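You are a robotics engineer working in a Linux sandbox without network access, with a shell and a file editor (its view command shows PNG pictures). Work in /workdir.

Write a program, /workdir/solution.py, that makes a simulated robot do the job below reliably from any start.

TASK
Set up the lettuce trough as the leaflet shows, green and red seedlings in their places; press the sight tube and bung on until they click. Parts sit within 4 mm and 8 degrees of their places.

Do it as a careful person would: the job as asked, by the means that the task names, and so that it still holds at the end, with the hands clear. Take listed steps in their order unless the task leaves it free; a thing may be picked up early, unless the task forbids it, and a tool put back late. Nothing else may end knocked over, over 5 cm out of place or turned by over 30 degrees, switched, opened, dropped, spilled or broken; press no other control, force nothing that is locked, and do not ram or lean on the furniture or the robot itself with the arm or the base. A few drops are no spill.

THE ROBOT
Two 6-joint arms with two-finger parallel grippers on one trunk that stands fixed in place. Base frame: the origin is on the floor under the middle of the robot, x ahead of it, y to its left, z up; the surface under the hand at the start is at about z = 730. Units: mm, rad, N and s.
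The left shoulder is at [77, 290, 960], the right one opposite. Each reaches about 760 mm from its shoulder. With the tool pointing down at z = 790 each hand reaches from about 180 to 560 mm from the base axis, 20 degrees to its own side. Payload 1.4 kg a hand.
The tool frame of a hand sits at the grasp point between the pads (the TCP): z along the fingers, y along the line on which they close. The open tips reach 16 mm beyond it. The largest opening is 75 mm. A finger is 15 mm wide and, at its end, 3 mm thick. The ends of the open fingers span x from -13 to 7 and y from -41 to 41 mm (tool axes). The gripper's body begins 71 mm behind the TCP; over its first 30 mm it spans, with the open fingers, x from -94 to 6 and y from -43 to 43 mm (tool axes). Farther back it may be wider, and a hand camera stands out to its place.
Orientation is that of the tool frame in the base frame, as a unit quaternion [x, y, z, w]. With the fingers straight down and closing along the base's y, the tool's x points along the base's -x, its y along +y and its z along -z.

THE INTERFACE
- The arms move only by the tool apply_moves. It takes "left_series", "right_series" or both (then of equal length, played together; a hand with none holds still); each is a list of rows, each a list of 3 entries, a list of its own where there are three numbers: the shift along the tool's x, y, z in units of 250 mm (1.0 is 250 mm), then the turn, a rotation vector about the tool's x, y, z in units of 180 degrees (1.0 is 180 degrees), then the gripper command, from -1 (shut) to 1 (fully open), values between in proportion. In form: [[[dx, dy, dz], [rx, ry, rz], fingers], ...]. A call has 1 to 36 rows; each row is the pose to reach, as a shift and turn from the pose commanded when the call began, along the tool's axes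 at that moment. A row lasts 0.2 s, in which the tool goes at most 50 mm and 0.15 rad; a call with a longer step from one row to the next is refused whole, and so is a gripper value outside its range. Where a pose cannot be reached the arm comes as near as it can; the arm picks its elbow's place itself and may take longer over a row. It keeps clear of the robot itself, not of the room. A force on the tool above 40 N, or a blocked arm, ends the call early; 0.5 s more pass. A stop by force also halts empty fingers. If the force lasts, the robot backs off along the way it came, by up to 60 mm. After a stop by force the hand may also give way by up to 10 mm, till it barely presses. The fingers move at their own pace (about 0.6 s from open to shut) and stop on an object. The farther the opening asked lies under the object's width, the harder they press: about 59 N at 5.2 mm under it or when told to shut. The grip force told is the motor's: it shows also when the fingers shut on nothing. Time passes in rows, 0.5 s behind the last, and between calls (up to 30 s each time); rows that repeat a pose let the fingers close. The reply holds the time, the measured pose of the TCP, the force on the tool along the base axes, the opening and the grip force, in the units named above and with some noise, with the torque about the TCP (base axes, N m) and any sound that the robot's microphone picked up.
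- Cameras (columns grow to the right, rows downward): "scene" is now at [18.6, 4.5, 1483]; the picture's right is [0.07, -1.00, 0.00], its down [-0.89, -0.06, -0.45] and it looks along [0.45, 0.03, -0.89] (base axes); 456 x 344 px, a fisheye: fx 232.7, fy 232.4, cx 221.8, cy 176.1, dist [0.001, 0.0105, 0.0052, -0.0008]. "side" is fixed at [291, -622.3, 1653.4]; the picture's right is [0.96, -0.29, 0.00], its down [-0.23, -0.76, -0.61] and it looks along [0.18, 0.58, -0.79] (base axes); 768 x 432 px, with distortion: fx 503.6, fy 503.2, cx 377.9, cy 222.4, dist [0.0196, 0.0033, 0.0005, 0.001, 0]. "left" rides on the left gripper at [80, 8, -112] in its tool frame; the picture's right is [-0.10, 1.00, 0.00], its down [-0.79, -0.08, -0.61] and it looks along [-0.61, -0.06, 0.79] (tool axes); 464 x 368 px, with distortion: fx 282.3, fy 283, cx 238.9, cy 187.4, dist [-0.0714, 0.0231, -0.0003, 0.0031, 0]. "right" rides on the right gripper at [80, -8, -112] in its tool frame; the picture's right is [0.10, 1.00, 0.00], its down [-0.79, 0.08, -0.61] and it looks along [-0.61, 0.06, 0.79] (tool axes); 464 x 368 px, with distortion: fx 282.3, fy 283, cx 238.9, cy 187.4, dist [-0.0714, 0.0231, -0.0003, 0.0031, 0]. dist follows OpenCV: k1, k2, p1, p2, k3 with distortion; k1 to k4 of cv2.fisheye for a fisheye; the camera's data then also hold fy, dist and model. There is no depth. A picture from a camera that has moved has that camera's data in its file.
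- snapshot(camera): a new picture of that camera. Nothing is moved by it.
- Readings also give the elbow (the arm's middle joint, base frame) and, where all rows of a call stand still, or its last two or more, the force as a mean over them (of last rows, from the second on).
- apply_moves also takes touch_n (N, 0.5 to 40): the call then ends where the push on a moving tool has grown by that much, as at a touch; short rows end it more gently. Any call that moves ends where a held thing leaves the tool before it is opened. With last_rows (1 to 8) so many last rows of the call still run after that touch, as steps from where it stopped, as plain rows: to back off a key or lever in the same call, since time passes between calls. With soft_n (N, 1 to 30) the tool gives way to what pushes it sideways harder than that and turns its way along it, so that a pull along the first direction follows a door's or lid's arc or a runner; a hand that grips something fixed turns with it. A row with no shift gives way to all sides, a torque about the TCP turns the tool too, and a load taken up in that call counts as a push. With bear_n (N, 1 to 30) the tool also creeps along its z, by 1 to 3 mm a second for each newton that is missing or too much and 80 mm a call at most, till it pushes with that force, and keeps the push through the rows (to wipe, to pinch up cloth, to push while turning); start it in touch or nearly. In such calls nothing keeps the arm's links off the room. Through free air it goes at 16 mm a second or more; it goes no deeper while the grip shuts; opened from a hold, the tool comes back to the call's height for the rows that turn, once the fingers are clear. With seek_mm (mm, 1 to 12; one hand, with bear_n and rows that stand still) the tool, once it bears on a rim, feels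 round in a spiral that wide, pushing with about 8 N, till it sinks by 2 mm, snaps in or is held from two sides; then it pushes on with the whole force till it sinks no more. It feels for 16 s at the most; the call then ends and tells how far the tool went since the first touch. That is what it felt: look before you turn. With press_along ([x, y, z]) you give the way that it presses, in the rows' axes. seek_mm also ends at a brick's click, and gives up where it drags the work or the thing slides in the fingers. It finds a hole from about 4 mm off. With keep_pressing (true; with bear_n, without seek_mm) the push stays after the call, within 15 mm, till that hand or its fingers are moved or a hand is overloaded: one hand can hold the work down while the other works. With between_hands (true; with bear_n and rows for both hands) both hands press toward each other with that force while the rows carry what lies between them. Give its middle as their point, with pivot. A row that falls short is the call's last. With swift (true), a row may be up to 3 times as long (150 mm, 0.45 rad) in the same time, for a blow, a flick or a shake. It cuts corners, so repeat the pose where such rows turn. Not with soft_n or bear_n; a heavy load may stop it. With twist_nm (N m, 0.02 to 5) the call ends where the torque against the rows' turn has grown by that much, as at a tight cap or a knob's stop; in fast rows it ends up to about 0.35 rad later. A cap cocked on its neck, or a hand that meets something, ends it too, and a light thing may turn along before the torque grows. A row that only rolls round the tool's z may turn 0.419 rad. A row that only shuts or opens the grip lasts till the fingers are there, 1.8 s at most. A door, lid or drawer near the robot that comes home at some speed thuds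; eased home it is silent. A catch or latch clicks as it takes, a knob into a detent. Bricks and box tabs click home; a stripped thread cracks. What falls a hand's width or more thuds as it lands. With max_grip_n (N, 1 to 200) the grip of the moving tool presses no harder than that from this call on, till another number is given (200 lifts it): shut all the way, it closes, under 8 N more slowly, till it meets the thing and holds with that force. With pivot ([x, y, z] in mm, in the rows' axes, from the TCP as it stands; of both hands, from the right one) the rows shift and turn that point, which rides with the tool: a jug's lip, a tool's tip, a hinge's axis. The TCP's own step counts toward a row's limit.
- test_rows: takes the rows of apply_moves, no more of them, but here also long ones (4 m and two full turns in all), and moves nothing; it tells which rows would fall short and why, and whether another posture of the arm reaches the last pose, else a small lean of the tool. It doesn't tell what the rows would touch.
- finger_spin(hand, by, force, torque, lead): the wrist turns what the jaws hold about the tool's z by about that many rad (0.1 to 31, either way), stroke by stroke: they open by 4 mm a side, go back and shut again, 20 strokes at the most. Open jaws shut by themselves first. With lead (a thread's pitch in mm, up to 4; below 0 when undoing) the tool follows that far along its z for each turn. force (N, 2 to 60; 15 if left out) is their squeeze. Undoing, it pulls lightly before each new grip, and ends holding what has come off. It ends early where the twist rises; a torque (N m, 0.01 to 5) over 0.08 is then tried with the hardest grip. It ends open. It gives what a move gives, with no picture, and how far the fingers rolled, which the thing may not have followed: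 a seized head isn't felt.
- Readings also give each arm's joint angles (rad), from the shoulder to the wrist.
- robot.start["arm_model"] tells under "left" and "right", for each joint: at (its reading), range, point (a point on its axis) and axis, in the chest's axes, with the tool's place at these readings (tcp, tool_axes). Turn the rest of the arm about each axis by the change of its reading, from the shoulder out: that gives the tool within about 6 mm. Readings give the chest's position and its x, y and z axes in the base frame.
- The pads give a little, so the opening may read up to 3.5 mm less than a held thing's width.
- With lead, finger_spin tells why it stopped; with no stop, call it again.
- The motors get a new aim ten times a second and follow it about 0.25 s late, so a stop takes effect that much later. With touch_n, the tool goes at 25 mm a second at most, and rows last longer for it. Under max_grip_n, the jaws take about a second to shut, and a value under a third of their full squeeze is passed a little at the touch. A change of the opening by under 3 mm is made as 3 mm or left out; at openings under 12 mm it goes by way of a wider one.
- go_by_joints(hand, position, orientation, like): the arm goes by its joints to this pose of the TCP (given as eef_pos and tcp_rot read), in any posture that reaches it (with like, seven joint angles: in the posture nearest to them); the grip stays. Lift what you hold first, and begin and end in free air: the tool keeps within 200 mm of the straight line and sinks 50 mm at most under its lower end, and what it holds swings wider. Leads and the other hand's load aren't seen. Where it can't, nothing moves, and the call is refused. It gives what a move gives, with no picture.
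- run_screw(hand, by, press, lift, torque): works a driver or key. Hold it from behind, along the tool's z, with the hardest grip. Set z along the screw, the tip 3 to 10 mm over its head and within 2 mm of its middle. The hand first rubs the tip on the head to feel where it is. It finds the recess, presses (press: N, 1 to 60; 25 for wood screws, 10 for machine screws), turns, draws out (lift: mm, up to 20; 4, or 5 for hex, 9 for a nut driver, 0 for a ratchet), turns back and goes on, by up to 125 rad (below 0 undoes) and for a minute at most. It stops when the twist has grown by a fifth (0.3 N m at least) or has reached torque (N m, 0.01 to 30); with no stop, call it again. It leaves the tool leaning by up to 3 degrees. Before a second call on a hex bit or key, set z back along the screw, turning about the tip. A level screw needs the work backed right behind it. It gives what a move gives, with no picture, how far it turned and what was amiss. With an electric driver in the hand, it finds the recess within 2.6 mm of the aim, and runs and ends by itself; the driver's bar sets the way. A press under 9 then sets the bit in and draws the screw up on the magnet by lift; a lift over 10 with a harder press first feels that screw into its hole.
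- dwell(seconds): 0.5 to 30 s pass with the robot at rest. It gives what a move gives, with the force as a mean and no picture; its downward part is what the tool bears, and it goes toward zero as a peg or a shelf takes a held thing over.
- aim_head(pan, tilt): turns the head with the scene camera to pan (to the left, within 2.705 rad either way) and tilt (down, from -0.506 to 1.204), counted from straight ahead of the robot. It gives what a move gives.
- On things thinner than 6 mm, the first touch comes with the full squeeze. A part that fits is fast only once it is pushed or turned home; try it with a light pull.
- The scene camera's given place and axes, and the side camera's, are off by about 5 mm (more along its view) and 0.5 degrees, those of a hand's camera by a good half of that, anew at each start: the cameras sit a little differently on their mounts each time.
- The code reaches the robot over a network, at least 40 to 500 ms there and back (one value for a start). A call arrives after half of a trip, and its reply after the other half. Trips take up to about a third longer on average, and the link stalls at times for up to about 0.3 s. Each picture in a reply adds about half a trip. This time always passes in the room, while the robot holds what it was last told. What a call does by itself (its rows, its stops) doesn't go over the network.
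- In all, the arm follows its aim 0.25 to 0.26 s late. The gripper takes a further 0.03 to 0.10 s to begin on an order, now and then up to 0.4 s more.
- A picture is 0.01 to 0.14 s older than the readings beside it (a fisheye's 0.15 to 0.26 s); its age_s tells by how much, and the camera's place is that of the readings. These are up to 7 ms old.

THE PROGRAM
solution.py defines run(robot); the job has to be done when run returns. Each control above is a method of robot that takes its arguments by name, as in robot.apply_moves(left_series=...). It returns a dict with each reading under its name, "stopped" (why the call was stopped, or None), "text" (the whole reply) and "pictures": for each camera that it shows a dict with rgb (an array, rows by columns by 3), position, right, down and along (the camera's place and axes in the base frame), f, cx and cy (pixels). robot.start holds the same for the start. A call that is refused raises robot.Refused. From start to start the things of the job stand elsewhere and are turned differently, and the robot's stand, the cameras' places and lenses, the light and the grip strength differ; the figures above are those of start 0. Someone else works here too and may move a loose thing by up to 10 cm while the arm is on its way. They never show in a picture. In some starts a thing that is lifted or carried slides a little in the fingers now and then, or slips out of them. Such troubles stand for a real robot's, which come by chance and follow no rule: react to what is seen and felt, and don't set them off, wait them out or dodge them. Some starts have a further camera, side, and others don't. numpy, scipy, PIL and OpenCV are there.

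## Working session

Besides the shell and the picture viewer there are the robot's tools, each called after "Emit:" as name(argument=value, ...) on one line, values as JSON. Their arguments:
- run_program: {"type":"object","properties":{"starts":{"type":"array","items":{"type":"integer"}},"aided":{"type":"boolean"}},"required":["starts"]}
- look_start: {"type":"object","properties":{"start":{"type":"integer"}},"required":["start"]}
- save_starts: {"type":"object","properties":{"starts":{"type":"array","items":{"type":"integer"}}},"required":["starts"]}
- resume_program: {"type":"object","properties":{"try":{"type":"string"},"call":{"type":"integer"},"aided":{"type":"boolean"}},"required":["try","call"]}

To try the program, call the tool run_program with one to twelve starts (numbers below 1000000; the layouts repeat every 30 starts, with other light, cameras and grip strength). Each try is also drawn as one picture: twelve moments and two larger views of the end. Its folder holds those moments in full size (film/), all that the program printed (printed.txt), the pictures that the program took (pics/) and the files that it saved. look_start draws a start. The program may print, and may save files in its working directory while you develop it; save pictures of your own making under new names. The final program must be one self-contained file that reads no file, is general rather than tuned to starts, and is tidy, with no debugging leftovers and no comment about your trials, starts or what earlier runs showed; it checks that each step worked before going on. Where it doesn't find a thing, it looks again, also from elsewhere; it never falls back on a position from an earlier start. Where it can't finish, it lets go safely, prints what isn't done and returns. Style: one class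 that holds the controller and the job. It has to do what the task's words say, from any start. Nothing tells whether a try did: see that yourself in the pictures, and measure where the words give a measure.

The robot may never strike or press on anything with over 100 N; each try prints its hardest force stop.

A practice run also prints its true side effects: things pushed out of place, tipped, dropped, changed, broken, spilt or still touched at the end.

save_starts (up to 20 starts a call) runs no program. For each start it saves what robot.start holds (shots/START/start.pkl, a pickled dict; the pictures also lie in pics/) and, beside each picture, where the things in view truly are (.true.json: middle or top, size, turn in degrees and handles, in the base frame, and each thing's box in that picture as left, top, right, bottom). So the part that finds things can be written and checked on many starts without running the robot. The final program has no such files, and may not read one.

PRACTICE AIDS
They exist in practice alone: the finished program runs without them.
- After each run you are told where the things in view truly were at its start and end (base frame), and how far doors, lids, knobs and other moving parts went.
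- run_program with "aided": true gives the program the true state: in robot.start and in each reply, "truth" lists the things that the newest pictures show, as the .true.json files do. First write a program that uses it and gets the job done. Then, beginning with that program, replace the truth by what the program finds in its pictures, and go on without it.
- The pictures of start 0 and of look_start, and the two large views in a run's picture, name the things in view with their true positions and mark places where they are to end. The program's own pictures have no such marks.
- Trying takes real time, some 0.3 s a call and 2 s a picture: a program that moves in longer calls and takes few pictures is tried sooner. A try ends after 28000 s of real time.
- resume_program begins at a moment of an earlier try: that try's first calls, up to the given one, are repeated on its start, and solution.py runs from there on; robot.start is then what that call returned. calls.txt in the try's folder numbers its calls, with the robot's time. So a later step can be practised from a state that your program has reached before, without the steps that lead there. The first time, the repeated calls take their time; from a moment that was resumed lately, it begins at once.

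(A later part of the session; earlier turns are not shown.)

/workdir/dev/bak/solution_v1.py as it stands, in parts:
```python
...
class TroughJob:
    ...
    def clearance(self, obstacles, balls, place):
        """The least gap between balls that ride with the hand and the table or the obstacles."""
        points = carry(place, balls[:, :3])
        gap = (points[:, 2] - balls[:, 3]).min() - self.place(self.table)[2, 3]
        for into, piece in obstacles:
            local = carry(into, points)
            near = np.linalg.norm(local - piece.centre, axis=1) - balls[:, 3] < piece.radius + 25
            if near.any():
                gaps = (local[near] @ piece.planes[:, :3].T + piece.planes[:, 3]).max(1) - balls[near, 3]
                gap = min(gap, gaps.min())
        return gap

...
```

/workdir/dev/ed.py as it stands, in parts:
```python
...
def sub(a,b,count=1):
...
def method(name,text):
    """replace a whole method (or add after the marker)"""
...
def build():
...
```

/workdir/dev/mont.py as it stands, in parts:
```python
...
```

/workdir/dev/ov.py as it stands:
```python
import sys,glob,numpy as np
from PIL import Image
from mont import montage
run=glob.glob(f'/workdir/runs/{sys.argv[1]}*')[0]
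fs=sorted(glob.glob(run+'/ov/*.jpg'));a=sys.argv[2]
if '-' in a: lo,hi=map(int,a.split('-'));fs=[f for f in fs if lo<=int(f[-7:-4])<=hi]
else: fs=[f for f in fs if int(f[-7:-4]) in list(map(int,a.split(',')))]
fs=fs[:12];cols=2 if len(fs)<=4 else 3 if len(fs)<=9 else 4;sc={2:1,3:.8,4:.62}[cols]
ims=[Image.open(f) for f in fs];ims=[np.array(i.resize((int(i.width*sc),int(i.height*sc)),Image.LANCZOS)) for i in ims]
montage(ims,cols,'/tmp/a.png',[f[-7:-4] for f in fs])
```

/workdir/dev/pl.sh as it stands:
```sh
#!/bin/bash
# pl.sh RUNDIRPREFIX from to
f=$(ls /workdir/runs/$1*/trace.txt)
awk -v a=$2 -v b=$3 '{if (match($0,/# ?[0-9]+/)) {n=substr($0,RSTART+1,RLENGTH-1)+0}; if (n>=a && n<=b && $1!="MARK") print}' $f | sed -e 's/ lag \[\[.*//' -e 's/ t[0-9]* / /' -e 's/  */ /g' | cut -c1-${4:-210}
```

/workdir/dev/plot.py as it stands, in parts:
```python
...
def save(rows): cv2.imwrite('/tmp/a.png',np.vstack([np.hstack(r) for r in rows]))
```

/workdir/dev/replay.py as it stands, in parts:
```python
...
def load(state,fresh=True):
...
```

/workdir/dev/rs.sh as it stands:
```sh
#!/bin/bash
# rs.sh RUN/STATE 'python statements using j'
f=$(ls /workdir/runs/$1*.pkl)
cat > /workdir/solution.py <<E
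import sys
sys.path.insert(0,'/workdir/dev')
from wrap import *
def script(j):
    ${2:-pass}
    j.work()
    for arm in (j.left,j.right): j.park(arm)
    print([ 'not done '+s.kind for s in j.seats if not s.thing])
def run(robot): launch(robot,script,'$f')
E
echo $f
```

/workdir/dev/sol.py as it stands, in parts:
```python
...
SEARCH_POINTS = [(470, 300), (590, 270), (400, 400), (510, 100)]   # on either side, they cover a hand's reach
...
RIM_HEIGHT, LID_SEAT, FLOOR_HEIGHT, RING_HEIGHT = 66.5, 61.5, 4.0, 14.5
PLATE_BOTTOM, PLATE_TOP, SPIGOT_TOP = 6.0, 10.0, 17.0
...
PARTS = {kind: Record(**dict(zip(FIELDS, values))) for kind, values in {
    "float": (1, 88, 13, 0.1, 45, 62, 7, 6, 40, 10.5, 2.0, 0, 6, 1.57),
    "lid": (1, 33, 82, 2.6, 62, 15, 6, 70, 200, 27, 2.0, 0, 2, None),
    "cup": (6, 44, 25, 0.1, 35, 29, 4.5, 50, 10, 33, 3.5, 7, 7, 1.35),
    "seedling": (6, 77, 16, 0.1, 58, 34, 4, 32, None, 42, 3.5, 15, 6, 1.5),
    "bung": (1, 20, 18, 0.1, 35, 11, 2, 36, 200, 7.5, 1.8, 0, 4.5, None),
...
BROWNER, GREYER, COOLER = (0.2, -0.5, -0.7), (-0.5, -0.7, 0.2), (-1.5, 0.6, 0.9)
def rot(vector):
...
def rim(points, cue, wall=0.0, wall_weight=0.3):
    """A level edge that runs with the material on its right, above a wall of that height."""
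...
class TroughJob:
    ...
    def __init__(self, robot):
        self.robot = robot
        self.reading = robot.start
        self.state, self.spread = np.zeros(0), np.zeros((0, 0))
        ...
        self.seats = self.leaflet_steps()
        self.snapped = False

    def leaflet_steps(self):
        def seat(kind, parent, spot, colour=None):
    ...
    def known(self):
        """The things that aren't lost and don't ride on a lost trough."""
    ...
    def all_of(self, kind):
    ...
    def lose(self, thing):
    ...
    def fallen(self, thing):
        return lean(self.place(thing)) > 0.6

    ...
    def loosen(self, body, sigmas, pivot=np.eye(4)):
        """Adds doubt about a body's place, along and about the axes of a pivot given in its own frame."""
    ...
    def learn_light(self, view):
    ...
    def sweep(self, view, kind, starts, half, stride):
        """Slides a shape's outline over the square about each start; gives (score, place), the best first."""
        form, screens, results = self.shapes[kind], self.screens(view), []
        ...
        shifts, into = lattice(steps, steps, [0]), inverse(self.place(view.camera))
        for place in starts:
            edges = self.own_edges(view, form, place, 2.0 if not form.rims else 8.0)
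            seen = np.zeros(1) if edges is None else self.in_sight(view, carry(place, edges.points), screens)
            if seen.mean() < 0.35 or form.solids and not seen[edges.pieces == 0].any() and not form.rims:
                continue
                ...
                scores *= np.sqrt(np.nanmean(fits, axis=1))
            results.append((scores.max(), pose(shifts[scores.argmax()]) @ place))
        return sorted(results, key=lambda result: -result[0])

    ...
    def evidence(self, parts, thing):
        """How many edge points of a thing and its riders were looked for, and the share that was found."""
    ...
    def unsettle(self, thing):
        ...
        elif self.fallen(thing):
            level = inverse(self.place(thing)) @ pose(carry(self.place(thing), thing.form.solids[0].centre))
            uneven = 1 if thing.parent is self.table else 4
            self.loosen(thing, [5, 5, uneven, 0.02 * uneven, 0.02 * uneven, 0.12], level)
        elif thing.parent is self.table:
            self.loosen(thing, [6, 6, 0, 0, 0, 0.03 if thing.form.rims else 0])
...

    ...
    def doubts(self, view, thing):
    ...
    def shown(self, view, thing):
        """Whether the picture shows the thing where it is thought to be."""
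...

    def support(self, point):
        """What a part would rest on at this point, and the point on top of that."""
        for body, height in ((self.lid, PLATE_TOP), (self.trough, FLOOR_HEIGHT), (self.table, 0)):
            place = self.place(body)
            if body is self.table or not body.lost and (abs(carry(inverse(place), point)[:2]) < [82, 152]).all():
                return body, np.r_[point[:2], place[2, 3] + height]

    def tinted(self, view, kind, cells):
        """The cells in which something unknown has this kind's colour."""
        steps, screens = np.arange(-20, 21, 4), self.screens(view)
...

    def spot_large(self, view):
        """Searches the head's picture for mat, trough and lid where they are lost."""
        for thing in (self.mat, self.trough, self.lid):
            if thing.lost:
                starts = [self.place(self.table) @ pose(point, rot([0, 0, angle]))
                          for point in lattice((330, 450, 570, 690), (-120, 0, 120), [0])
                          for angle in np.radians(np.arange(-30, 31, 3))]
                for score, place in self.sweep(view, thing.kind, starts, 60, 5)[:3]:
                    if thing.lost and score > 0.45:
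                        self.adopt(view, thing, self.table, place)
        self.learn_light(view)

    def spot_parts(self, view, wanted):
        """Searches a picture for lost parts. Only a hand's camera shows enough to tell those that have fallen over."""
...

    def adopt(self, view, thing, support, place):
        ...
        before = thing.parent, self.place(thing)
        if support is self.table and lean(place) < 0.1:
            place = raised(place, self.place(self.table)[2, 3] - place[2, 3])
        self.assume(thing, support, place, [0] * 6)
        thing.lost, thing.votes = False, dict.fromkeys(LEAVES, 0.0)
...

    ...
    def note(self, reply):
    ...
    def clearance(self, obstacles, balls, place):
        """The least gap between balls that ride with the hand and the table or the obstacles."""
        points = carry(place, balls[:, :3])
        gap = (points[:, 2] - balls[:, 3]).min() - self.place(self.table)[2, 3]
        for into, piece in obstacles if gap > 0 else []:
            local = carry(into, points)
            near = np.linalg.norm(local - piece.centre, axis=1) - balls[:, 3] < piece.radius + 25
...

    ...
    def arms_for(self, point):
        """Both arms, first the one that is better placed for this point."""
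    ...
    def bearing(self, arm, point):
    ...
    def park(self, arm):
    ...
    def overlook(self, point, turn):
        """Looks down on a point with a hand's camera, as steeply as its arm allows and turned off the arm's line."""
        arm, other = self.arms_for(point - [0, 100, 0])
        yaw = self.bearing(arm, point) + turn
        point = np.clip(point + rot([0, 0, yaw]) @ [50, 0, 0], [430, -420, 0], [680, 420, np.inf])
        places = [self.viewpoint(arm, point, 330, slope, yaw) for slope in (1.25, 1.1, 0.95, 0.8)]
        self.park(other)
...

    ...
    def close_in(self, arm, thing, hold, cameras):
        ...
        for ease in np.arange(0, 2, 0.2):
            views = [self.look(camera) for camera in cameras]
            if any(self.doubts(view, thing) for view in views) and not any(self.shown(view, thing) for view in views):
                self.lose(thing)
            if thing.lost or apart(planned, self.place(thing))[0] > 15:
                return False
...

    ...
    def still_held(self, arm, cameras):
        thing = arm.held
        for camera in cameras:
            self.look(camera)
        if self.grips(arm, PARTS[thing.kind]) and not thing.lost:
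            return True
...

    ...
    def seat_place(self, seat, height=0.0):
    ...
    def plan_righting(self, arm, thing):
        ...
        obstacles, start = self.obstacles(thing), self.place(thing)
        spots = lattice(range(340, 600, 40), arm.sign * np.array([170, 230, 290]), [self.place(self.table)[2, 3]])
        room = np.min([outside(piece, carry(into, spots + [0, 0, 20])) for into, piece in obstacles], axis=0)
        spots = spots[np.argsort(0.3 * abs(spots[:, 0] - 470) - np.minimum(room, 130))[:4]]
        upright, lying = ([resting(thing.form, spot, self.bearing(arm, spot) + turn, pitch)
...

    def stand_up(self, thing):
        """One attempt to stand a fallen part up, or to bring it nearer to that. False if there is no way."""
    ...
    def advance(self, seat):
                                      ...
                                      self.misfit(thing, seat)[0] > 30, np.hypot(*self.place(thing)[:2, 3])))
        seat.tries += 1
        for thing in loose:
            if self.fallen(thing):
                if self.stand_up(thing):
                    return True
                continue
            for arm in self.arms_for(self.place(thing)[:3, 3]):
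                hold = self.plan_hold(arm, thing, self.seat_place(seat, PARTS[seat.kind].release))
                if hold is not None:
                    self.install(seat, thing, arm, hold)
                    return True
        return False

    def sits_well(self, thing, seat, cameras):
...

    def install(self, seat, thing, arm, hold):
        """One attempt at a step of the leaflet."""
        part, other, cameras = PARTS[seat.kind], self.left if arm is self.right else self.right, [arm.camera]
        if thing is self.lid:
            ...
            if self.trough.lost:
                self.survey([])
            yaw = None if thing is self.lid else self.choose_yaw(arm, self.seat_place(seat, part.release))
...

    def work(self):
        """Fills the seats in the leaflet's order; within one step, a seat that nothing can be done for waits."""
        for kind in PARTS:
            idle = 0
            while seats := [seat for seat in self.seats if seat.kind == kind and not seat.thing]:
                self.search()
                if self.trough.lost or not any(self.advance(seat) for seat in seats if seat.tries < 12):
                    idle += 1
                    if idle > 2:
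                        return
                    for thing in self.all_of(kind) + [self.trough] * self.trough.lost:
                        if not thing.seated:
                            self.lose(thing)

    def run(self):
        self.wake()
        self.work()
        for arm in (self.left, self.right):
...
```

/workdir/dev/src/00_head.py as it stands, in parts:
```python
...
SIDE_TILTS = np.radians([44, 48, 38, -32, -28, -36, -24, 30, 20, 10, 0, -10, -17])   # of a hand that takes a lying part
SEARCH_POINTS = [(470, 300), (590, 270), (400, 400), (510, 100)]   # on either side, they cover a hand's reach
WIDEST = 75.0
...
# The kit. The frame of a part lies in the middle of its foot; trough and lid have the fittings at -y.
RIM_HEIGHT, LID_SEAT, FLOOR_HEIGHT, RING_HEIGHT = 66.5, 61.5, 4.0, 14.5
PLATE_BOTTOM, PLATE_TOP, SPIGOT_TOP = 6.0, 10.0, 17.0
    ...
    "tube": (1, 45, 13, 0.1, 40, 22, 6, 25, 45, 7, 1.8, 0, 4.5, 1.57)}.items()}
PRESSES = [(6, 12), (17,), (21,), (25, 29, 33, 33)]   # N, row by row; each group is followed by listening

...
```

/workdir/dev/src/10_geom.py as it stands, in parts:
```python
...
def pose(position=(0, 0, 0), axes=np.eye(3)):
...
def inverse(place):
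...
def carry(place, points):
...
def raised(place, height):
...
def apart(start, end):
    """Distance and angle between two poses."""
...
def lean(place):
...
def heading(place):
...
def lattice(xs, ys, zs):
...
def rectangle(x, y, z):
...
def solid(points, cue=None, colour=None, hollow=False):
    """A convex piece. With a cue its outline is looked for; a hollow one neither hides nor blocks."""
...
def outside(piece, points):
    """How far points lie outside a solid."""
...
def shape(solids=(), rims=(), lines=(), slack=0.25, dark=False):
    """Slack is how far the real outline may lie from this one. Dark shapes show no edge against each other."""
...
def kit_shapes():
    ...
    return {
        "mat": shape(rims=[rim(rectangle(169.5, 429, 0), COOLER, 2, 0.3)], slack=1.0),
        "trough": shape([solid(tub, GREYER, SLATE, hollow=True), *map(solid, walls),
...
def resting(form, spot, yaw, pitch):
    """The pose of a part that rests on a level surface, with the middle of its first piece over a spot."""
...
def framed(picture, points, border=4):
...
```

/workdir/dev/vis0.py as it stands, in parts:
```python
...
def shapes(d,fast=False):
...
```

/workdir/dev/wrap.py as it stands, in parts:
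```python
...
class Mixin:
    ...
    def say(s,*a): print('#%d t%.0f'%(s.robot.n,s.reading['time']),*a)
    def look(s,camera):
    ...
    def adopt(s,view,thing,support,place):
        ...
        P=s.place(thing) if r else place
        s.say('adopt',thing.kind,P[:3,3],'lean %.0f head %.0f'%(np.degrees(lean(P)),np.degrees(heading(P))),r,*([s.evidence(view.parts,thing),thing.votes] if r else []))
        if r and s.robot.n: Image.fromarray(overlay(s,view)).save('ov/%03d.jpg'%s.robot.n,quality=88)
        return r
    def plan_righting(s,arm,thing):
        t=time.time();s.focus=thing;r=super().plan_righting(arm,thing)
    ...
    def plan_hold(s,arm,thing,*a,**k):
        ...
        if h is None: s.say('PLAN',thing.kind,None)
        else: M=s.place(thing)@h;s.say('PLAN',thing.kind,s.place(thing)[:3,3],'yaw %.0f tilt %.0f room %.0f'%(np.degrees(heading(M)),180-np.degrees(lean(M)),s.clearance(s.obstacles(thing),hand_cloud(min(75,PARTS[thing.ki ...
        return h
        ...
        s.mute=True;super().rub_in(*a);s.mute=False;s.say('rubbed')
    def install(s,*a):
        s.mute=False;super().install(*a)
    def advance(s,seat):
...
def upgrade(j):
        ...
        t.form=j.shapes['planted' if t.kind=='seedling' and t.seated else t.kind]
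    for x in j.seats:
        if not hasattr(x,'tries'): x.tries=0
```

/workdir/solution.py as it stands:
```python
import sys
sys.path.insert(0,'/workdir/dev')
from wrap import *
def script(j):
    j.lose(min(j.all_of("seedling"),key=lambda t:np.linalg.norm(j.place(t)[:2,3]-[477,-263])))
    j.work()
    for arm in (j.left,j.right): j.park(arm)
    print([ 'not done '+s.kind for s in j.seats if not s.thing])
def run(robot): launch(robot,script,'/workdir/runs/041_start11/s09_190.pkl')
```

```bash
cd /workdir/dev; ./pl.sh 045 249 262 170; python3 ov.py 045 192,194,198,200,251,257,259,340,356
```

```text
#249 look right jump [ 0.1 0.1 -0.1] 0.2 | seedling true [42.5 31.7 79. ] tilt 0 err [ 1.5 -0.3 -0.7] lean 0.1
#249 leaves {'red': 0.01, 'green': 0.57}
#249 ==== END 9 OK
#249 ==== STEP 10 seedling green [-44. 108. -21.]
#249 RIGHT seedling [ 466.9 -274. 754.6] head 19 pick [ 498.9 -262.8 771.3] yaw 19 tilt 38 put [ 378.5 -222.6 763.1] yaw 102 tilt 30 lean 86 took 3.0
#250 travel right [ 498.9 -262.8 829.3] off [-2. -0.2 -2.4] w 55.6
#251 look right jump [ 0.7 -0. -0.5] 0.2 seed12:0.17 tube4:0.75 seed35:0.71 | seedling true [ 14.4 -307.8 37. ] tilt 40 err [ 6.2 4.8 -11.8] lean 74.6
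#252 settle right off [-2.1 0.6 -1.7] ang 0.5
#253 look right jump [ 0.2 -0.1 0.6] 0.2 seed6:0.17 seed43:0.67 | seedling true [ 14.4 -307.8 37. ] tilt 40 err [ 5.3 4.9 -12.3] lean 73.3
#254 fingers (32.8,) w 32.6 f 0.0
#255 fingers (30.1,) w 30.3 f 3.8
#256 slide right off [ 0.7 -0.2 1. ] F [0.2, -0.2, 0.0] w 30.3
#257 look right jump [ 0.5 0.4 -0.5] 0.1 seed14:0.36 seed7:0.00 | seedling true [ 14.3 -303.8 68. ] tilt 42 err [ 6.7 0.9 -12.7] lean 73.4
 # 258 TEXT ['stopped in row 29 (right hand): the held thing left the tool; the commanded pose is now the measured one']
#258 travel right [ 378.5 -222.6 793.1] off [ 0.5 0.5 -3. ] w 29.6
#259 look right jump [ 0.6 -1.2 -0.7] 0.4 seed30:0.07 mat20:0.00 LOST seedling 
#259 ==== END 10 FAILED
#260 travel right [ 399.6 -245.1 927.9] off [-1.8 0.3 1.4] w 75.0
#261 look right jump [-0. 0.3 0. ] 0.3 trou33:0.73 fing57:0.89 fing63:0.87 
#262 travel right [ 441.4 -242.9 919.7] off [2.4 1.1 0.9] w 75.0
```

View /tmp/a.png

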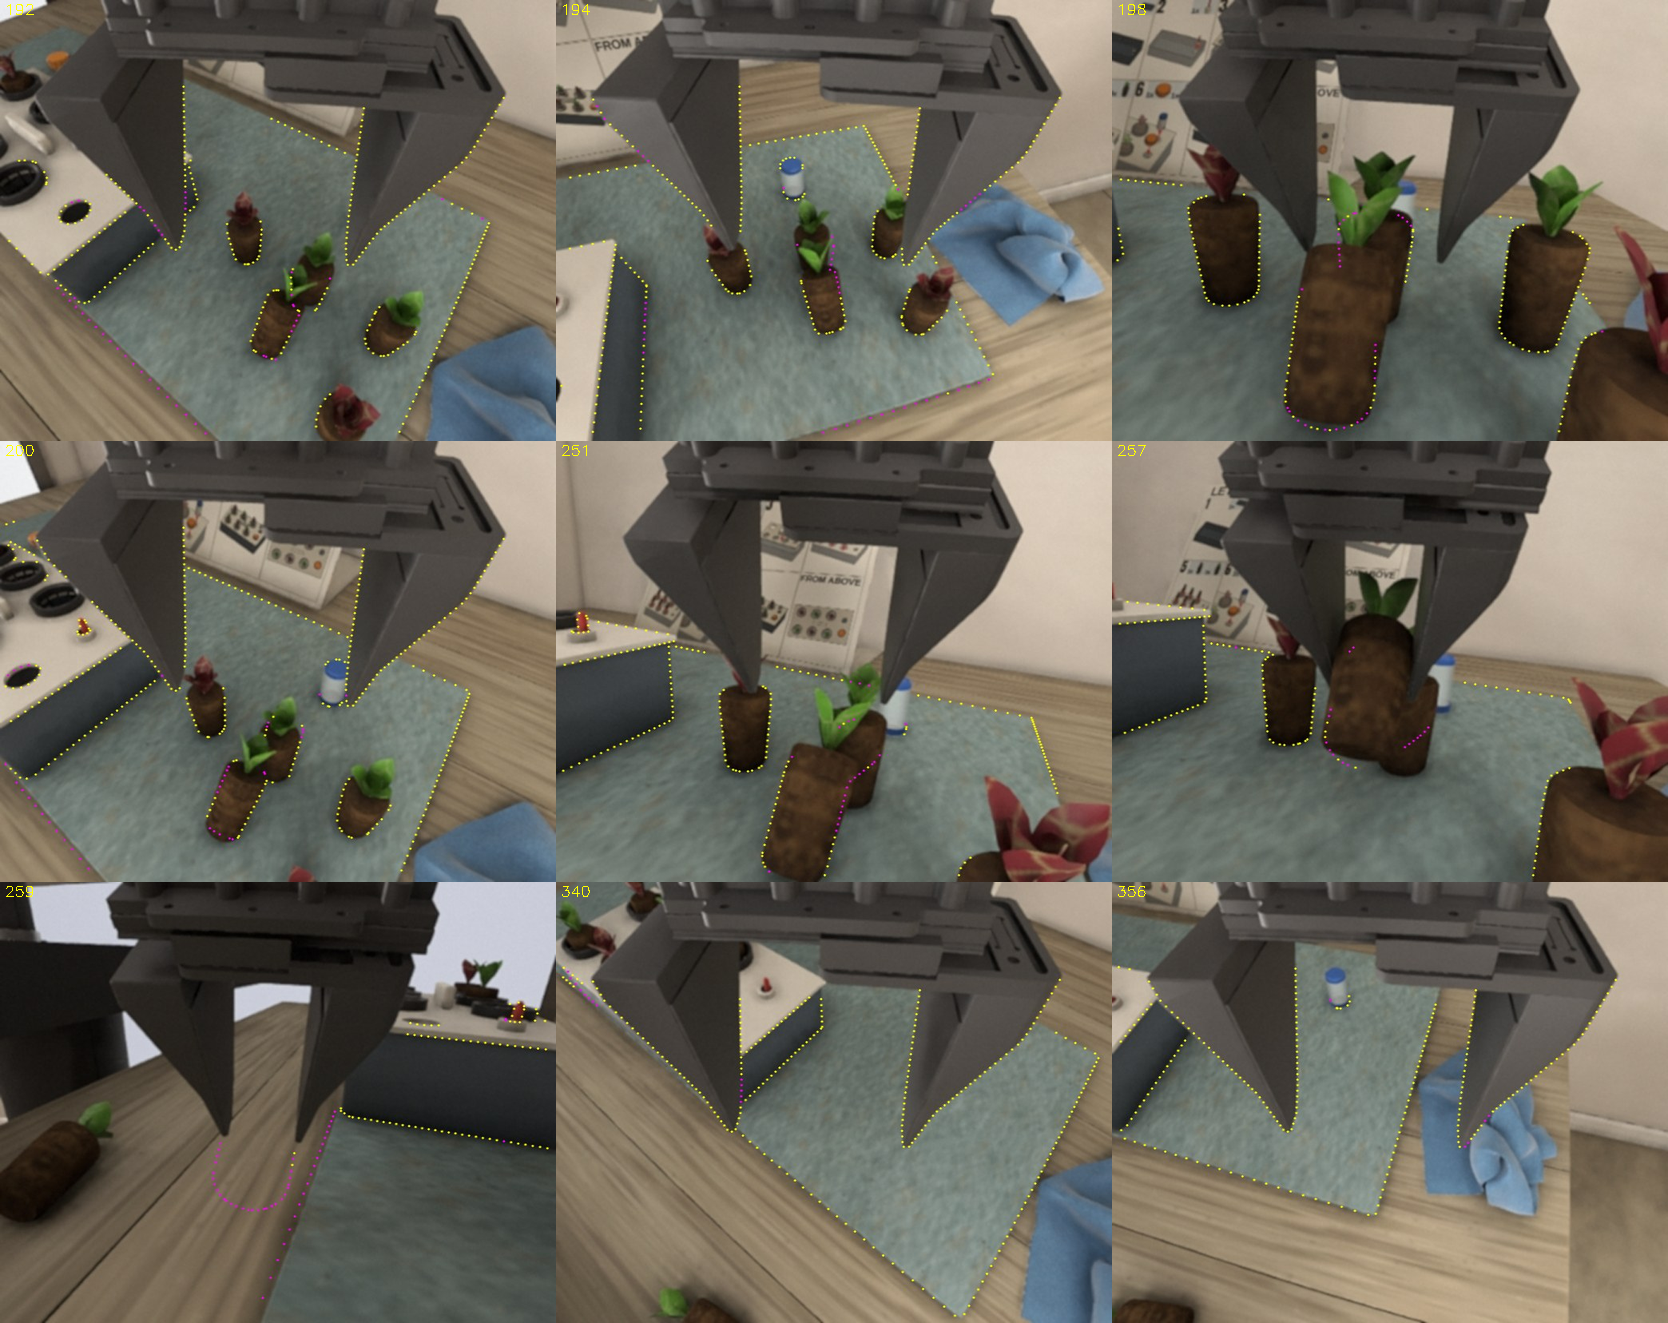

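```bash
cd /workdir/dev; python3 - <<'EOF'
import pickle,glob,cv2,numpy as np
from PIL import Image
ims=[]
for run,ks in (('044',(294,289)),('045',(194,356))):
    for k in ks:
        o=np.array(Image.open(glob.glob('/workdir/runs/%s*/ov/%03d.jpg'%(run,k))[0]))
        ims.append(o)
fs=sorted(glob.glob('/workdir/runs/041_start11/ov/*.jpg'))[:2]
ims=[np.array(Image.open(f)) for f in fs]+ims[2:]
Image.fromarray(np.vstack([np.hstack(ims[:2]),np.hstack(ims[2:])])).save('/tmp/a.png')
d=pickle.load(open(glob.glob('/workdir/runs/045*/log.pkl')[0],'rb'))
print({t['name']:(t['centre'],t['size'],t.get('foot_top_z')) for n,kw,r in d['log'] for t in r.get('truth',[]) if 'seedling' not in t['name'] or t['centre'][0]<300})
EOF
```

```text
{'lettuce trough': ([474.0, 36.0, 773.0], [300.0, 160.0, 68.0], [739.0, 807.0]), 'level float': ([503.0, -82.0, 787.0], [26.0, 26.0, 88.0], [743.0, 831.0]), 'trough lid': ([474.0, 37.0, 816.0], [304.0, 164.0, 33.0], [800.0, 833.0]), 'net cup': ([431.0, 146.0, 798.0], [51.0, 48.0, 45.0], [776.0, 821.0]), 'sight tube': ([625.0, -279.0, 762.0], [24.0, 24.0, 46.0], [739.0, 785.0]), 'green lettuce seedling': ([251.0, -231.0, 746.0], [32.0, 32.0, 77.0], [722.0, 770.0])}
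```

View /tmp/a.png

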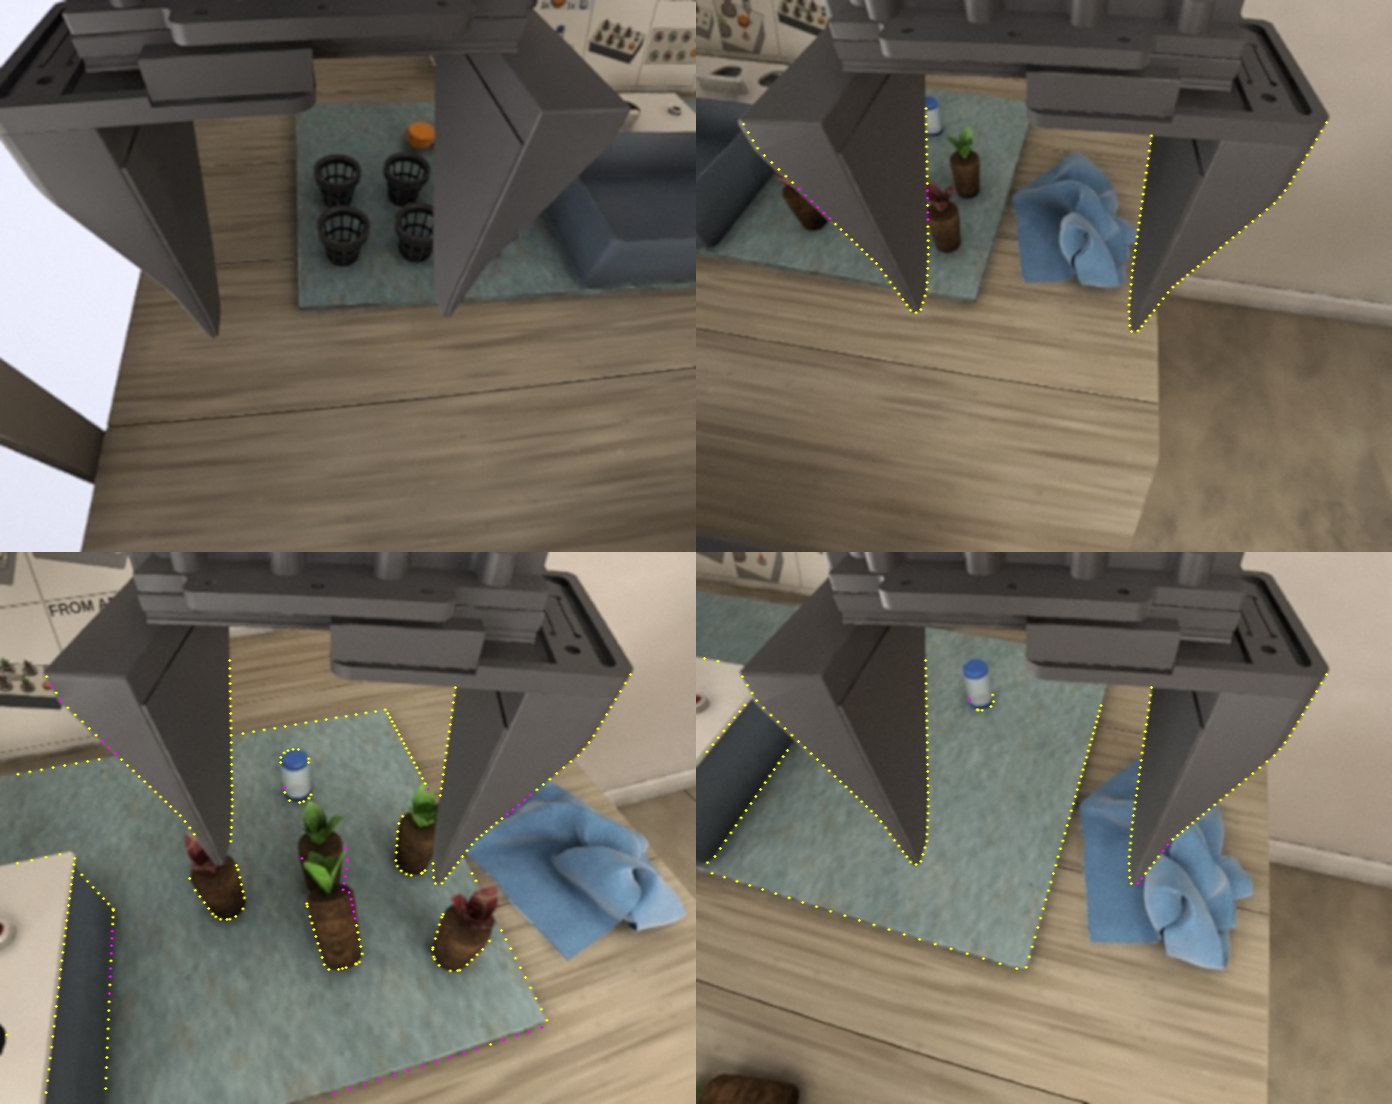

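```bash
cd /workdir/runs; for f in 04[01]*/trace.txt 039*/trace.txt; do echo $f; grep -B1 -E "END.*FAILED" $f | grep -v "^--" | grep -v END | sed -e 's/jump \[[^]]*\]//' -e 's/  */ /g' | cut -c1-170 | head -4; done
```

```text
040_start1/trace.txt
040_start12/trace.txt
040_start13/trace.txt
040_start2/trace.txt
040_start3/trace.txt
040_start5/trace.txt
#101 t174 adopt cup [597. 235. 737.9] True
040_start6/trace.txt
040_start9/trace.txt
#256 t565 fingers (60,) w 59.5 f 0.1
#258 t568 look left 0.1 
#266 t584 fingers (60,) w 59.8 f 0.1
#268 t587 look left 0.2 
041_start10/trace.txt
MARK s00_006 call 6
041_start11/trace.txt
#188 t350 look right 0.4 seed32:0.09 seed23:0.61 LOST seedling 
#209 t395 look right 0.1 seed29:0.24 | seedling true [ 55.7 -386.1 38. ] tilt 0 err [0.2 0.3 0.5] lean 0.0
#215 t412 look right 0.1 seed35:0.34 mat39:0.79 | seedling true [ 55.7 -386.1 38. ] tilt 0 err [-0. 0.7 0.5] lean 0.0
#221 t429 look right 0.1 seed34:0.38 mat43:0.77 tube6:0.67 | seedling true [ 55.7 -386.1 38. ] tilt 0 err [0. 0.5 0.5] lean 0.0
041_start12/trace.txt
#35 t75 look left 0.6 trou19:0.63 fing65:0.92 fing65:0.98 | lid true [180. -28. 16.] tilt 0 err [ 0.6 -1.5 0.5] lean 0.0
#116 t226 look left 0.2 cup43:0.19 LOST cup 
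041_start14/trace.txt
041_start15/trace.txt
#105 t174 look left 0.3 cup64:0.06 trou17:0.35 fing38:0.95 fing64:1.00 LOST cup 
#130 t221 look left 0.2 cup40:0.15 LOST cup 
#202 t357 look right 0.2 seed28:0.18 LOST seedling 
#223 t399 look right 0.1 seed6:0.33 seed28:0.68 | seedling true [ 59.7 -385. 38. ] tilt 0 err [-1.9 -0.9 0.5] lean 0.0
041_start16/trace.txt
041_start17/trace.txt
041_start18/trace.txt
#321 t580 slide right off [-4.6 -0.2 -8.2] F [2.1, 0.1, -0.1] w 37.0
041_start4/trace.txt
041_start7/trace.txt
#119 t248 adopt cup [513. 275. 741.5] True
041_start8/trace.txt
041_start9/trace.txt
#66 t138 adopt cup [477. 227. 738.4] True
039_start12/trace.txt
039_start13/trace.txt
039_start8/trace.txt
039_start9/trace.txt
```

```bash
cd /workdir/dev; cat > e1.py <<'EOF'
import sys;sys.path.insert(0,'/workdir/dev')
from ed import *
sub('''RIM_HEIGHT, LID_SEAT,''','''MAT_THICKNESS = 9.0
RIM_HEIGHT, LID_SEAT,''')
sub('''        "mat": shape(rims=[rim(rectangle(169.5, 429, 0), COOLER, 2, 0.3)], slack=1.0),''',
'''        "mat": shape([solid(lattice((-169.5, 169.5), (-429, 429), (-MAT_THICKNESS, 0)), hollow=True)],
                     [rim(rectangle(169.5, 429, 0), COOLER, 2, 0.3)], slack=1.0),''')
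method('obstacles','''
    def obstacles(self, *spared):
        return [(inverse(self.place(thing)), piece) for thing in self.known() if thing not in spared
                and not thing.parent.side for piece in thing.form.solids if thing is self.mat or not piece.hollow]
''')
sub('''        gap = (points[:, 2] - balls[:, 3]).min() - self.place(self.table)[2, 3]''','''        gap = (points[:, 2] - balls[:, 3]).min() - self.place(self.table)[2, 3] + MAT_THICKNESS''')
sub('''        """The least gap between balls that ride with the hand and the table or the obstacles."""''','''        """The least gap between balls that ride with a place and the bare table or the obstacles."""''')
sub('''        for into, piece in obstacles if gap > 0 else []:
            local''','''        for into, piece in obstacles:
            if gap < 0:
                break
            local''')
method('support','''
    def support(self, point):
        """What a part would rest on at this point, and the point on top of that."""
        for body, height in ((self.lid, PLATE_TOP), (self.trough, FLOOR_HEIGHT), (self.mat, 0)):
            place, size = self.place(body), body.form.solids[0].points.max(0)
            if not body.lost and (abs(carry(inverse(place), point)) < size)[:2].all():
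                return self.table if body is self.mat else body, np.r_[point[:2], place[2, 3] + height]
        return self.table, np.r_[point[:2], self.place(self.table)[2, 3] - MAT_THICKNESS]
''')
sub('''        """Slides a shape's outline over the square about each start; gives (score, place), the best first."""''',
'''        """Slides a shape's outline over a square about each (score, place); gives the same, rated and best first."""''')
sub('''        for place in starts:
            edges = self.own_edges''','''        for earlier, place in starts:
            edges = self.own_edges''')
sub('''            if seen.mean() < 0.35 or form.solids and not seen[edges.pieces == 0].any() and not form.rims:''','''            if seen.mean() < 0.35 or not (form.rims or seen[edges.pieces == 0].any()):''')
sub('''results.append((scores.max(), pose''','''results.append((earlier * scores.max(), pose''')
method('spot_large','''
    def spot_large(self, view):
        """Searches the head's picture for mat, trough and lid where they are lost."""
        for thing in (self.mat, self.trough, self.lid):
            if thing.lost:
                starts = [(1, self.place(self.table) @ pose(point, rot([0, 0, angle])))
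                          for point in lattice((330, 450, 570, 690), (-120, 0, 120), [0])
                          for angle in np.radians(np.arange(-30, 31, 3))]
                for score, place in self.sweep(view, thing.kind, starts, 60, 5)[:3]:
                    if thing.lost and score > 0.45:
                        self.adopt(view, thing, self.table, raised(place, self.place(self.table)[2, 3] - place[2, 3]))
        self.learn_light(view)
''')
method('spot_parts','''
    def guess_parts(self, view, kind):
        """Where a picture may show a loose part. Only a hand's camera shows enough to tell a fallen one."""
        close, form, into = view.camera is not self.head, self.shapes[kind], inverse(self.place(view.camera))
        cells = [point for body, point in map(self.support, lattice(range(200, 780, 40), range(-560, 580, 40), [0]))
                 if (close or body is self.table) and framed(view.picture, carry(into, point + [0, 0, 20]), -10)]
        starts = [(1, resting(form, cell, 0, 0)) for cell in cells]
        if close and PARTS[kind].lying and view.camera.mat_tone is not None:
            starts += [(odds, resting(form, cell, yaw, share * PARTS[kind].lying))
                       for cell in self.tinted(view, kind, cells) for yaw in np.radians(np.arange(0, 360, 15))
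                       for share, odds in ((1, 1), (0.75, 0.85), (0.5, 0.85), (0.3, 0.8))]
        return [(score, place) for score, place in self.sweep(view, kind, starts, 21, 2)[:100]
                if score > 0.4 and self.is_free(kind, place)]

    def is_free(self, kind, place):
        core = np.array([[*self.shapes[kind].solids[0].centre, PARTS[kind].radius - 5]])
        return self.clearance(self.obstacles(self.mat), core, place) > 0

    def adopt_parts(self, view, kind, guesses, needed):
        """Gives each guess with that score, if it holds up, to the lost part that was last seen nearest to it."""
        for score, place in guesses[:30]:
            missing = [thing for thing in self.all_of(kind) if thing.lost]
            if missing and score > needed and self.is_free(kind, place):
                form = self.shapes[kind]
                body, spot = self.support(carry(place, form.solids[0].centre))
                self.adopt(view, min(missing, key=lambda thing: apart(self.place(thing), place)[0]),
                           body, resting(form, spot, heading(place), lean(place)))
''')
sub('''        if support is self.table and lean(place) < 0.1:
            place = raised(place, self.place(self.table)[2, 3] - place[2, 3])
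''','')
sub('''            level = inverse(self.place(thing)) @ pose(carry(self.place(thing), thing.form.solids[0].centre))
            uneven = 1 if thing.parent is self.table else 4
            self.loosen(thing, [5, 5, uneven, 0.02 * uneven, 0.02 * uneven, 0.12], level)
''','''            pitch = lean(self.place(thing))
            flat = thing.parent is self.table and abs(pitch - (PARTS[thing.kind].lying or 0)) < 0.08
            self.loosen(thing, [5, 5, 1 if flat else 2, 0, 0.02 if flat else 0.15, 0.12], pose(axes=rot([0, -pitch, 0])))
''')
sub('''lean(self.place(thing)) > 0.6''','''lean(self.place(thing)) > 0.3''')
method('survey','''
    def survey(self):
        """Looks with the head for the large things and for parts not yet seen; if need be, it is aimed elsewhere."""
        for arm in (self.left, self.right):
            self.park(arm)
        for pan, tilt in ((0, 0.95), (0.3, 0.8), (-0.3, 1.1)):
            self.note(self.robot.aim_head(pan=pan, tilt=tilt))
            view = self.look(self.head)
            self.spot_large(view)
            if not (self.mat.lost or self.trough.lost or self.lid.lost):
                break
        for kind in SMALL_PARTS:
            if not any(thing.seen for thing in self.all_of(kind)) and self.head.mat_tone is not None:
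                self.adopt_parts(view, kind, self.guess_parts(view, kind), 0.5)
''')
sub('''        arm, other = self.arms_for(point - [0, 100, 0])
        yaw = self.bearing(arm, point) + turn
        point = np.clip(point + rot([0, 0, yaw]) @ [50, 0, 0], [430, -420, 0], [680, 420, np.inf])
''','''        arm, other = self.arms_for(point - [0, 100, 0])
        yaw = self.bearing(arm, point) + turn
        point = np.clip(self.support(point)[1] + rot([0, 0, yaw]) @ [50, 0, 0], [330, -420, 0], [680, 420, np.inf])
''')
method('search','''
    def search(self, everywhere):
        """Looks for what is newly lost: for parts where they were last seen and, if asked, all over the table."""
        if self.mat.lost or self.trough.lost or self.lid.lost:
            self.survey()
        for kind in SMALL_PARTS:
            wanted = [thing for thing in self.all_of(kind) if thing.lost and not thing.sought]
            points = [self.place(thing)[:3, 3] + [ahead, 0, 0] for ahead in (10, 70) for thing in wanted if thing.seen]
            points += [np.array([x, sign * y, 0]) for x, y in SEARCH_POINTS for sign in (-1, 1) if everywhere]
            for point in points:
                if any(thing.lost for thing in wanted) and not self.trough.lost:
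                    self.search_at(point, kind)
            for thing in wanted:
                thing.sought = True

    def search_at(self, point, kind):
        """Looks round a point with a hand's camera; what that suggests is checked from another side."""
        self.glance = -self.glance
        guesses = self.guess_parts(self.overlook(point, self.glance), kind)
        if guesses:
            view = self.overlook(guesses[0][1][:3, 3], -self.glance)
            self.adopt_parts(view, kind, self.sweep(view, kind, guesses, 4, 1), 0.25)
''')
sub('''        self.snapped = False

    def leaflet''','''        self.snapped, self.glance = False, 0.45

    def leaflet''')
sub('''[(470, 300), (590, 270), (400, 400), (510, 100)]''','''[(590, 270), (470, 300), (420, 420), (510, 100), (300, 270), (300, 80)]''')
sub('''PRESSES = ''','''SMALL_PARTS = ("seedling", "cup", "bung", "float", "tube")
PRESSES = ''')
sub('''                self.survey([])''','''                self.survey()''')
sub('''            views = [self.look(camera) for camera in cameras]
            if any(self.doubts(view, thing) for view in views) and not any(self.shown(view, thing) for view in views):
                self.lose(thing)
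''','''            for camera in cameras:
                self.look(camera)
''')
method('shown','')
sub('''        spots = lattice(range(340, 600, 40), arm.sign * np.array([170, 230, 290]), [self.place(self.table)[2, 3]])
        room = np.min([outside(piece, carry(into, spots + [0, 0, 20])) for into, piece in obstacles], axis=0)
''','''        spots = carry(self.place(self.mat), lattice((-230, -115, -75, -35, 5), arm.sign * np.array([220, 270, 320]), [0]))
        spots = np.array([self.support(spot)[1] for spot in spots])
        room = np.min([outside(piece, carry(into, spots + [0, 0, 20]))
                       for into, piece in self.obstacles(thing, self.mat)], axis=0)
''')
method('work','''
    def work(self):
        """Fills the seats in the leaflet's order; within one step, a seat that nothing can be done for waits."""
        self.search(True)
        for kind in PARTS:
            idle = 0
            while seats := [seat for seat in self.seats if seat.kind == kind and not seat.thing]:
                self.search(False)
                if self.trough.lost or not any(self.advance(seat) for seat in seats if seat.tries < 12):
                    idle += 1
                    if idle > 2:
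                        return
                    for thing in self.all_of(kind):
                        if not thing.seated:
                            self.lose(thing)
                    self.search(True)
''')
sub('''        seat.tries += 1
        for thing in loose:
            if self.fallen(thing):
                if self.stand_up(thing):
                    return True
                continue
            for arm in self.arms_for(self.place(thing)[:3, 3]):
                hold = self.plan_hold(arm, thing, self.seat_place(seat, PARTS[seat.kind].release))
                if hold is not None:
                    self.install(seat, thing, arm, hold)
                    return True
        return False
''','''        for thing in loose:
            if self.stand_up(thing) if self.fallen(thing) else self.install(seat, thing):
                seat.tries += 1
                return True
        return False
''')
sub('''    def install(self, seat, thing, arm, hold):
        """One attempt at a step of the leaflet."""
''','''    def install(self, seat, thing):
        """One attempt to put a standing part in a seat. False if neither hand has a way to do it."""
        for arm in self.arms_for(self.place(thing)[:3, 3]):
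            hold = self.plan_hold(arm, thing, self.seat_place(seat, PARTS[seat.kind].release))
            if hold is not None:
                self.transfer(seat, thing, arm, hold)
                return True
        return False

    def transfer(self, seat, thing, arm, hold):
        """Takes a part to its seat; one that doesn't go in is put back."""
''')
build()
EOF
python3 e1.py; python3 - <<'EOF'
s=open('/workdir/dev/wrap.py').read()
s=s.replace('''    def install(s,*a):
        s.mute=False;super().install(*a)''','''    def transfer(s,*a):
        s.mute=False;super().transfer(*a)
    def sweep(s,view,kind,starts,half,stride):
        t=time.time();r=super().sweep(view,kind,starts,half,stride)
        if view.camera is not s.head: s.say('sweep',kind,len(starts),'%.1fs'%(time.time()-t),*['%.2f(%d,%d h%d p%d)'%(a,*P[:2,3],np.degrees(heading(P)),np.degrees(lean(P))) for a,P in r[:5]])
        return r''')
s=s.replace('''    for x in j.seats:''','''    if not hasattr(j,'glance'): j.glance=0.45
    for x in j.seats:''')
s=s.replace('''[s.evidence(view.parts,thing),thing.votes] if r else []))''','''['ev %d %.2f'%s.evidence(view.parts,thing),'votes %.2f %.2f'%tuple(thing.votes.values()),s.nearest(thing)] if r else []))''')
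s=s.replace('''    def plan_righting''','''    def nearest(s,th):
        m=[t for t in s.robot.truth or [] if th.kind in t['name']]
        if not m or th.kind not in PARTS: return ''
        c=carry(s.place(th),[0,0,PARTS[th.kind].height/2]);t=min(m,key=lambda t:np.linalg.norm(c-t['centre']))
        return 'TRUE tilt %d err %s'%(t['tilt'],c-t['centre'])
    def plan_righting''')
open('/workdir/dev/wrap.py','w').write(s)
EOF
grep -n "Record(key" src/*; ./rs.sh 041_start11/s09_190 'j.lose(min(j.all_of("seedling"),key=lambda t:np.linalg.norm(j.place(t)[:2,3]-[477,-263])))'
```

```text
src/20_filter.py:40:        return Record(key=object(), parent=parent, base=base, slots=self.allot(sigmas), side=None, **more)
/workdir/runs/041_start11/s09_190.pkl
```

Emit:
resume_program(try="041_start11", call=190, aided=true)

```text
start 11: the program ran to its end; ended at 693 s after 160 calls; force stops 0; side effects: none; picture: runs/046_start11/film.png
truly, at the start (base frame, mm): lettuce trough middle [476.0, 36.0, 773.0], turned -92.0 degrees; level float middle [627.0, -204.0, 783.0], turned -92.0 degrees; trough lid middle [650.0, 31.0, 755.0], turned -92.0 degrees; net cup middle [460.0, 271.0, 761.0], turned -92.0 degrees; green lettuce seedling middle [445.0, -274.0, 777.0], turned -92.0 degrees; net cup middle [462.0, 346.0, 761.0], turned -92.0 degrees; red lettuce seedling middle [447.0, -199.0, 777.0], turned -42.0 degrees; net cup middle [464.0, 421.0, 761.0], turned -92.0 degrees; green lettuce seedling middle [525.0, -276.0, 777.0], turned 8.0 degrees; net cup middle [540.0, 269.0, 761.0], turned -92.0 degrees; red lettuce seedling middle [443.0, -349.0, 777.0], turned 58.0 degrees; net cup middle [542.0, 344.0, 761.0], turned -92.0 degrees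; green lettuce seedling middle [523.0, -351.0, 777.0], turned 108.0 degrees; net cup middle [544.0, 419.0, 761.0], turned -92.0 degrees; red lettuce seedling middle [527.0, -201.0, 777.0], turned 158.0 degrees; sight tube middle [625.0, -279.0, 762.0], turned -92.0 degrees
truly, at the end (base frame, mm): lettuce trough middle [474.0, 36.0, 773.0], turned -91.0 degrees; level float middle [502.0, -82.0, 787.0], turned -75.0 degrees; trough lid middle [473.0, 37.0, 816.0], turned -91.0 degrees; net cup middle [516.0, -12.0, 798.0], turned -143.0 degrees; green lettuce seedling middle [429.0, -10.0, 818.0], turned -68.0 degrees; net cup middle [518.0, 67.0, 798.0], turned -149.0 degrees; red lettuce seedling middle [518.0, 143.0, 818.0], turned -14.0 degrees; net cup middle [428.0, -9.0, 798.0], turned -148.0 degrees; green lettuce seedling middle [520.0, 67.0, 818.0], turned 53.0 degrees; net cup middle [519.0, 144.0, 798.0], turned -138.0 degrees; red lettuce seedling middle [517.0, -11.0, 818.0], turned 97.0 degrees; net cup middle [430.0, 67.0, 798.0], turned -152.0 degrees; green lettuce seedling middle [432.0, 146.0, 818.0], turned 164.0 degrees; net cup middle [431.0, 147.0, 798.0], turned -129.0 degrees; red lettuce seedling middle [431.0, 67.0, 818.0], turned -169.0 degrees; sight tube middle [501.0, -82.0, 834.0], turned -68.0 degrees
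SUM lid 1.4/0 float1 1.2/0 cup6 1.3/0 red3 1.7/0 green3 2.6/0 tube1 0.5/0
 real 435 sim 693 calls 350
```

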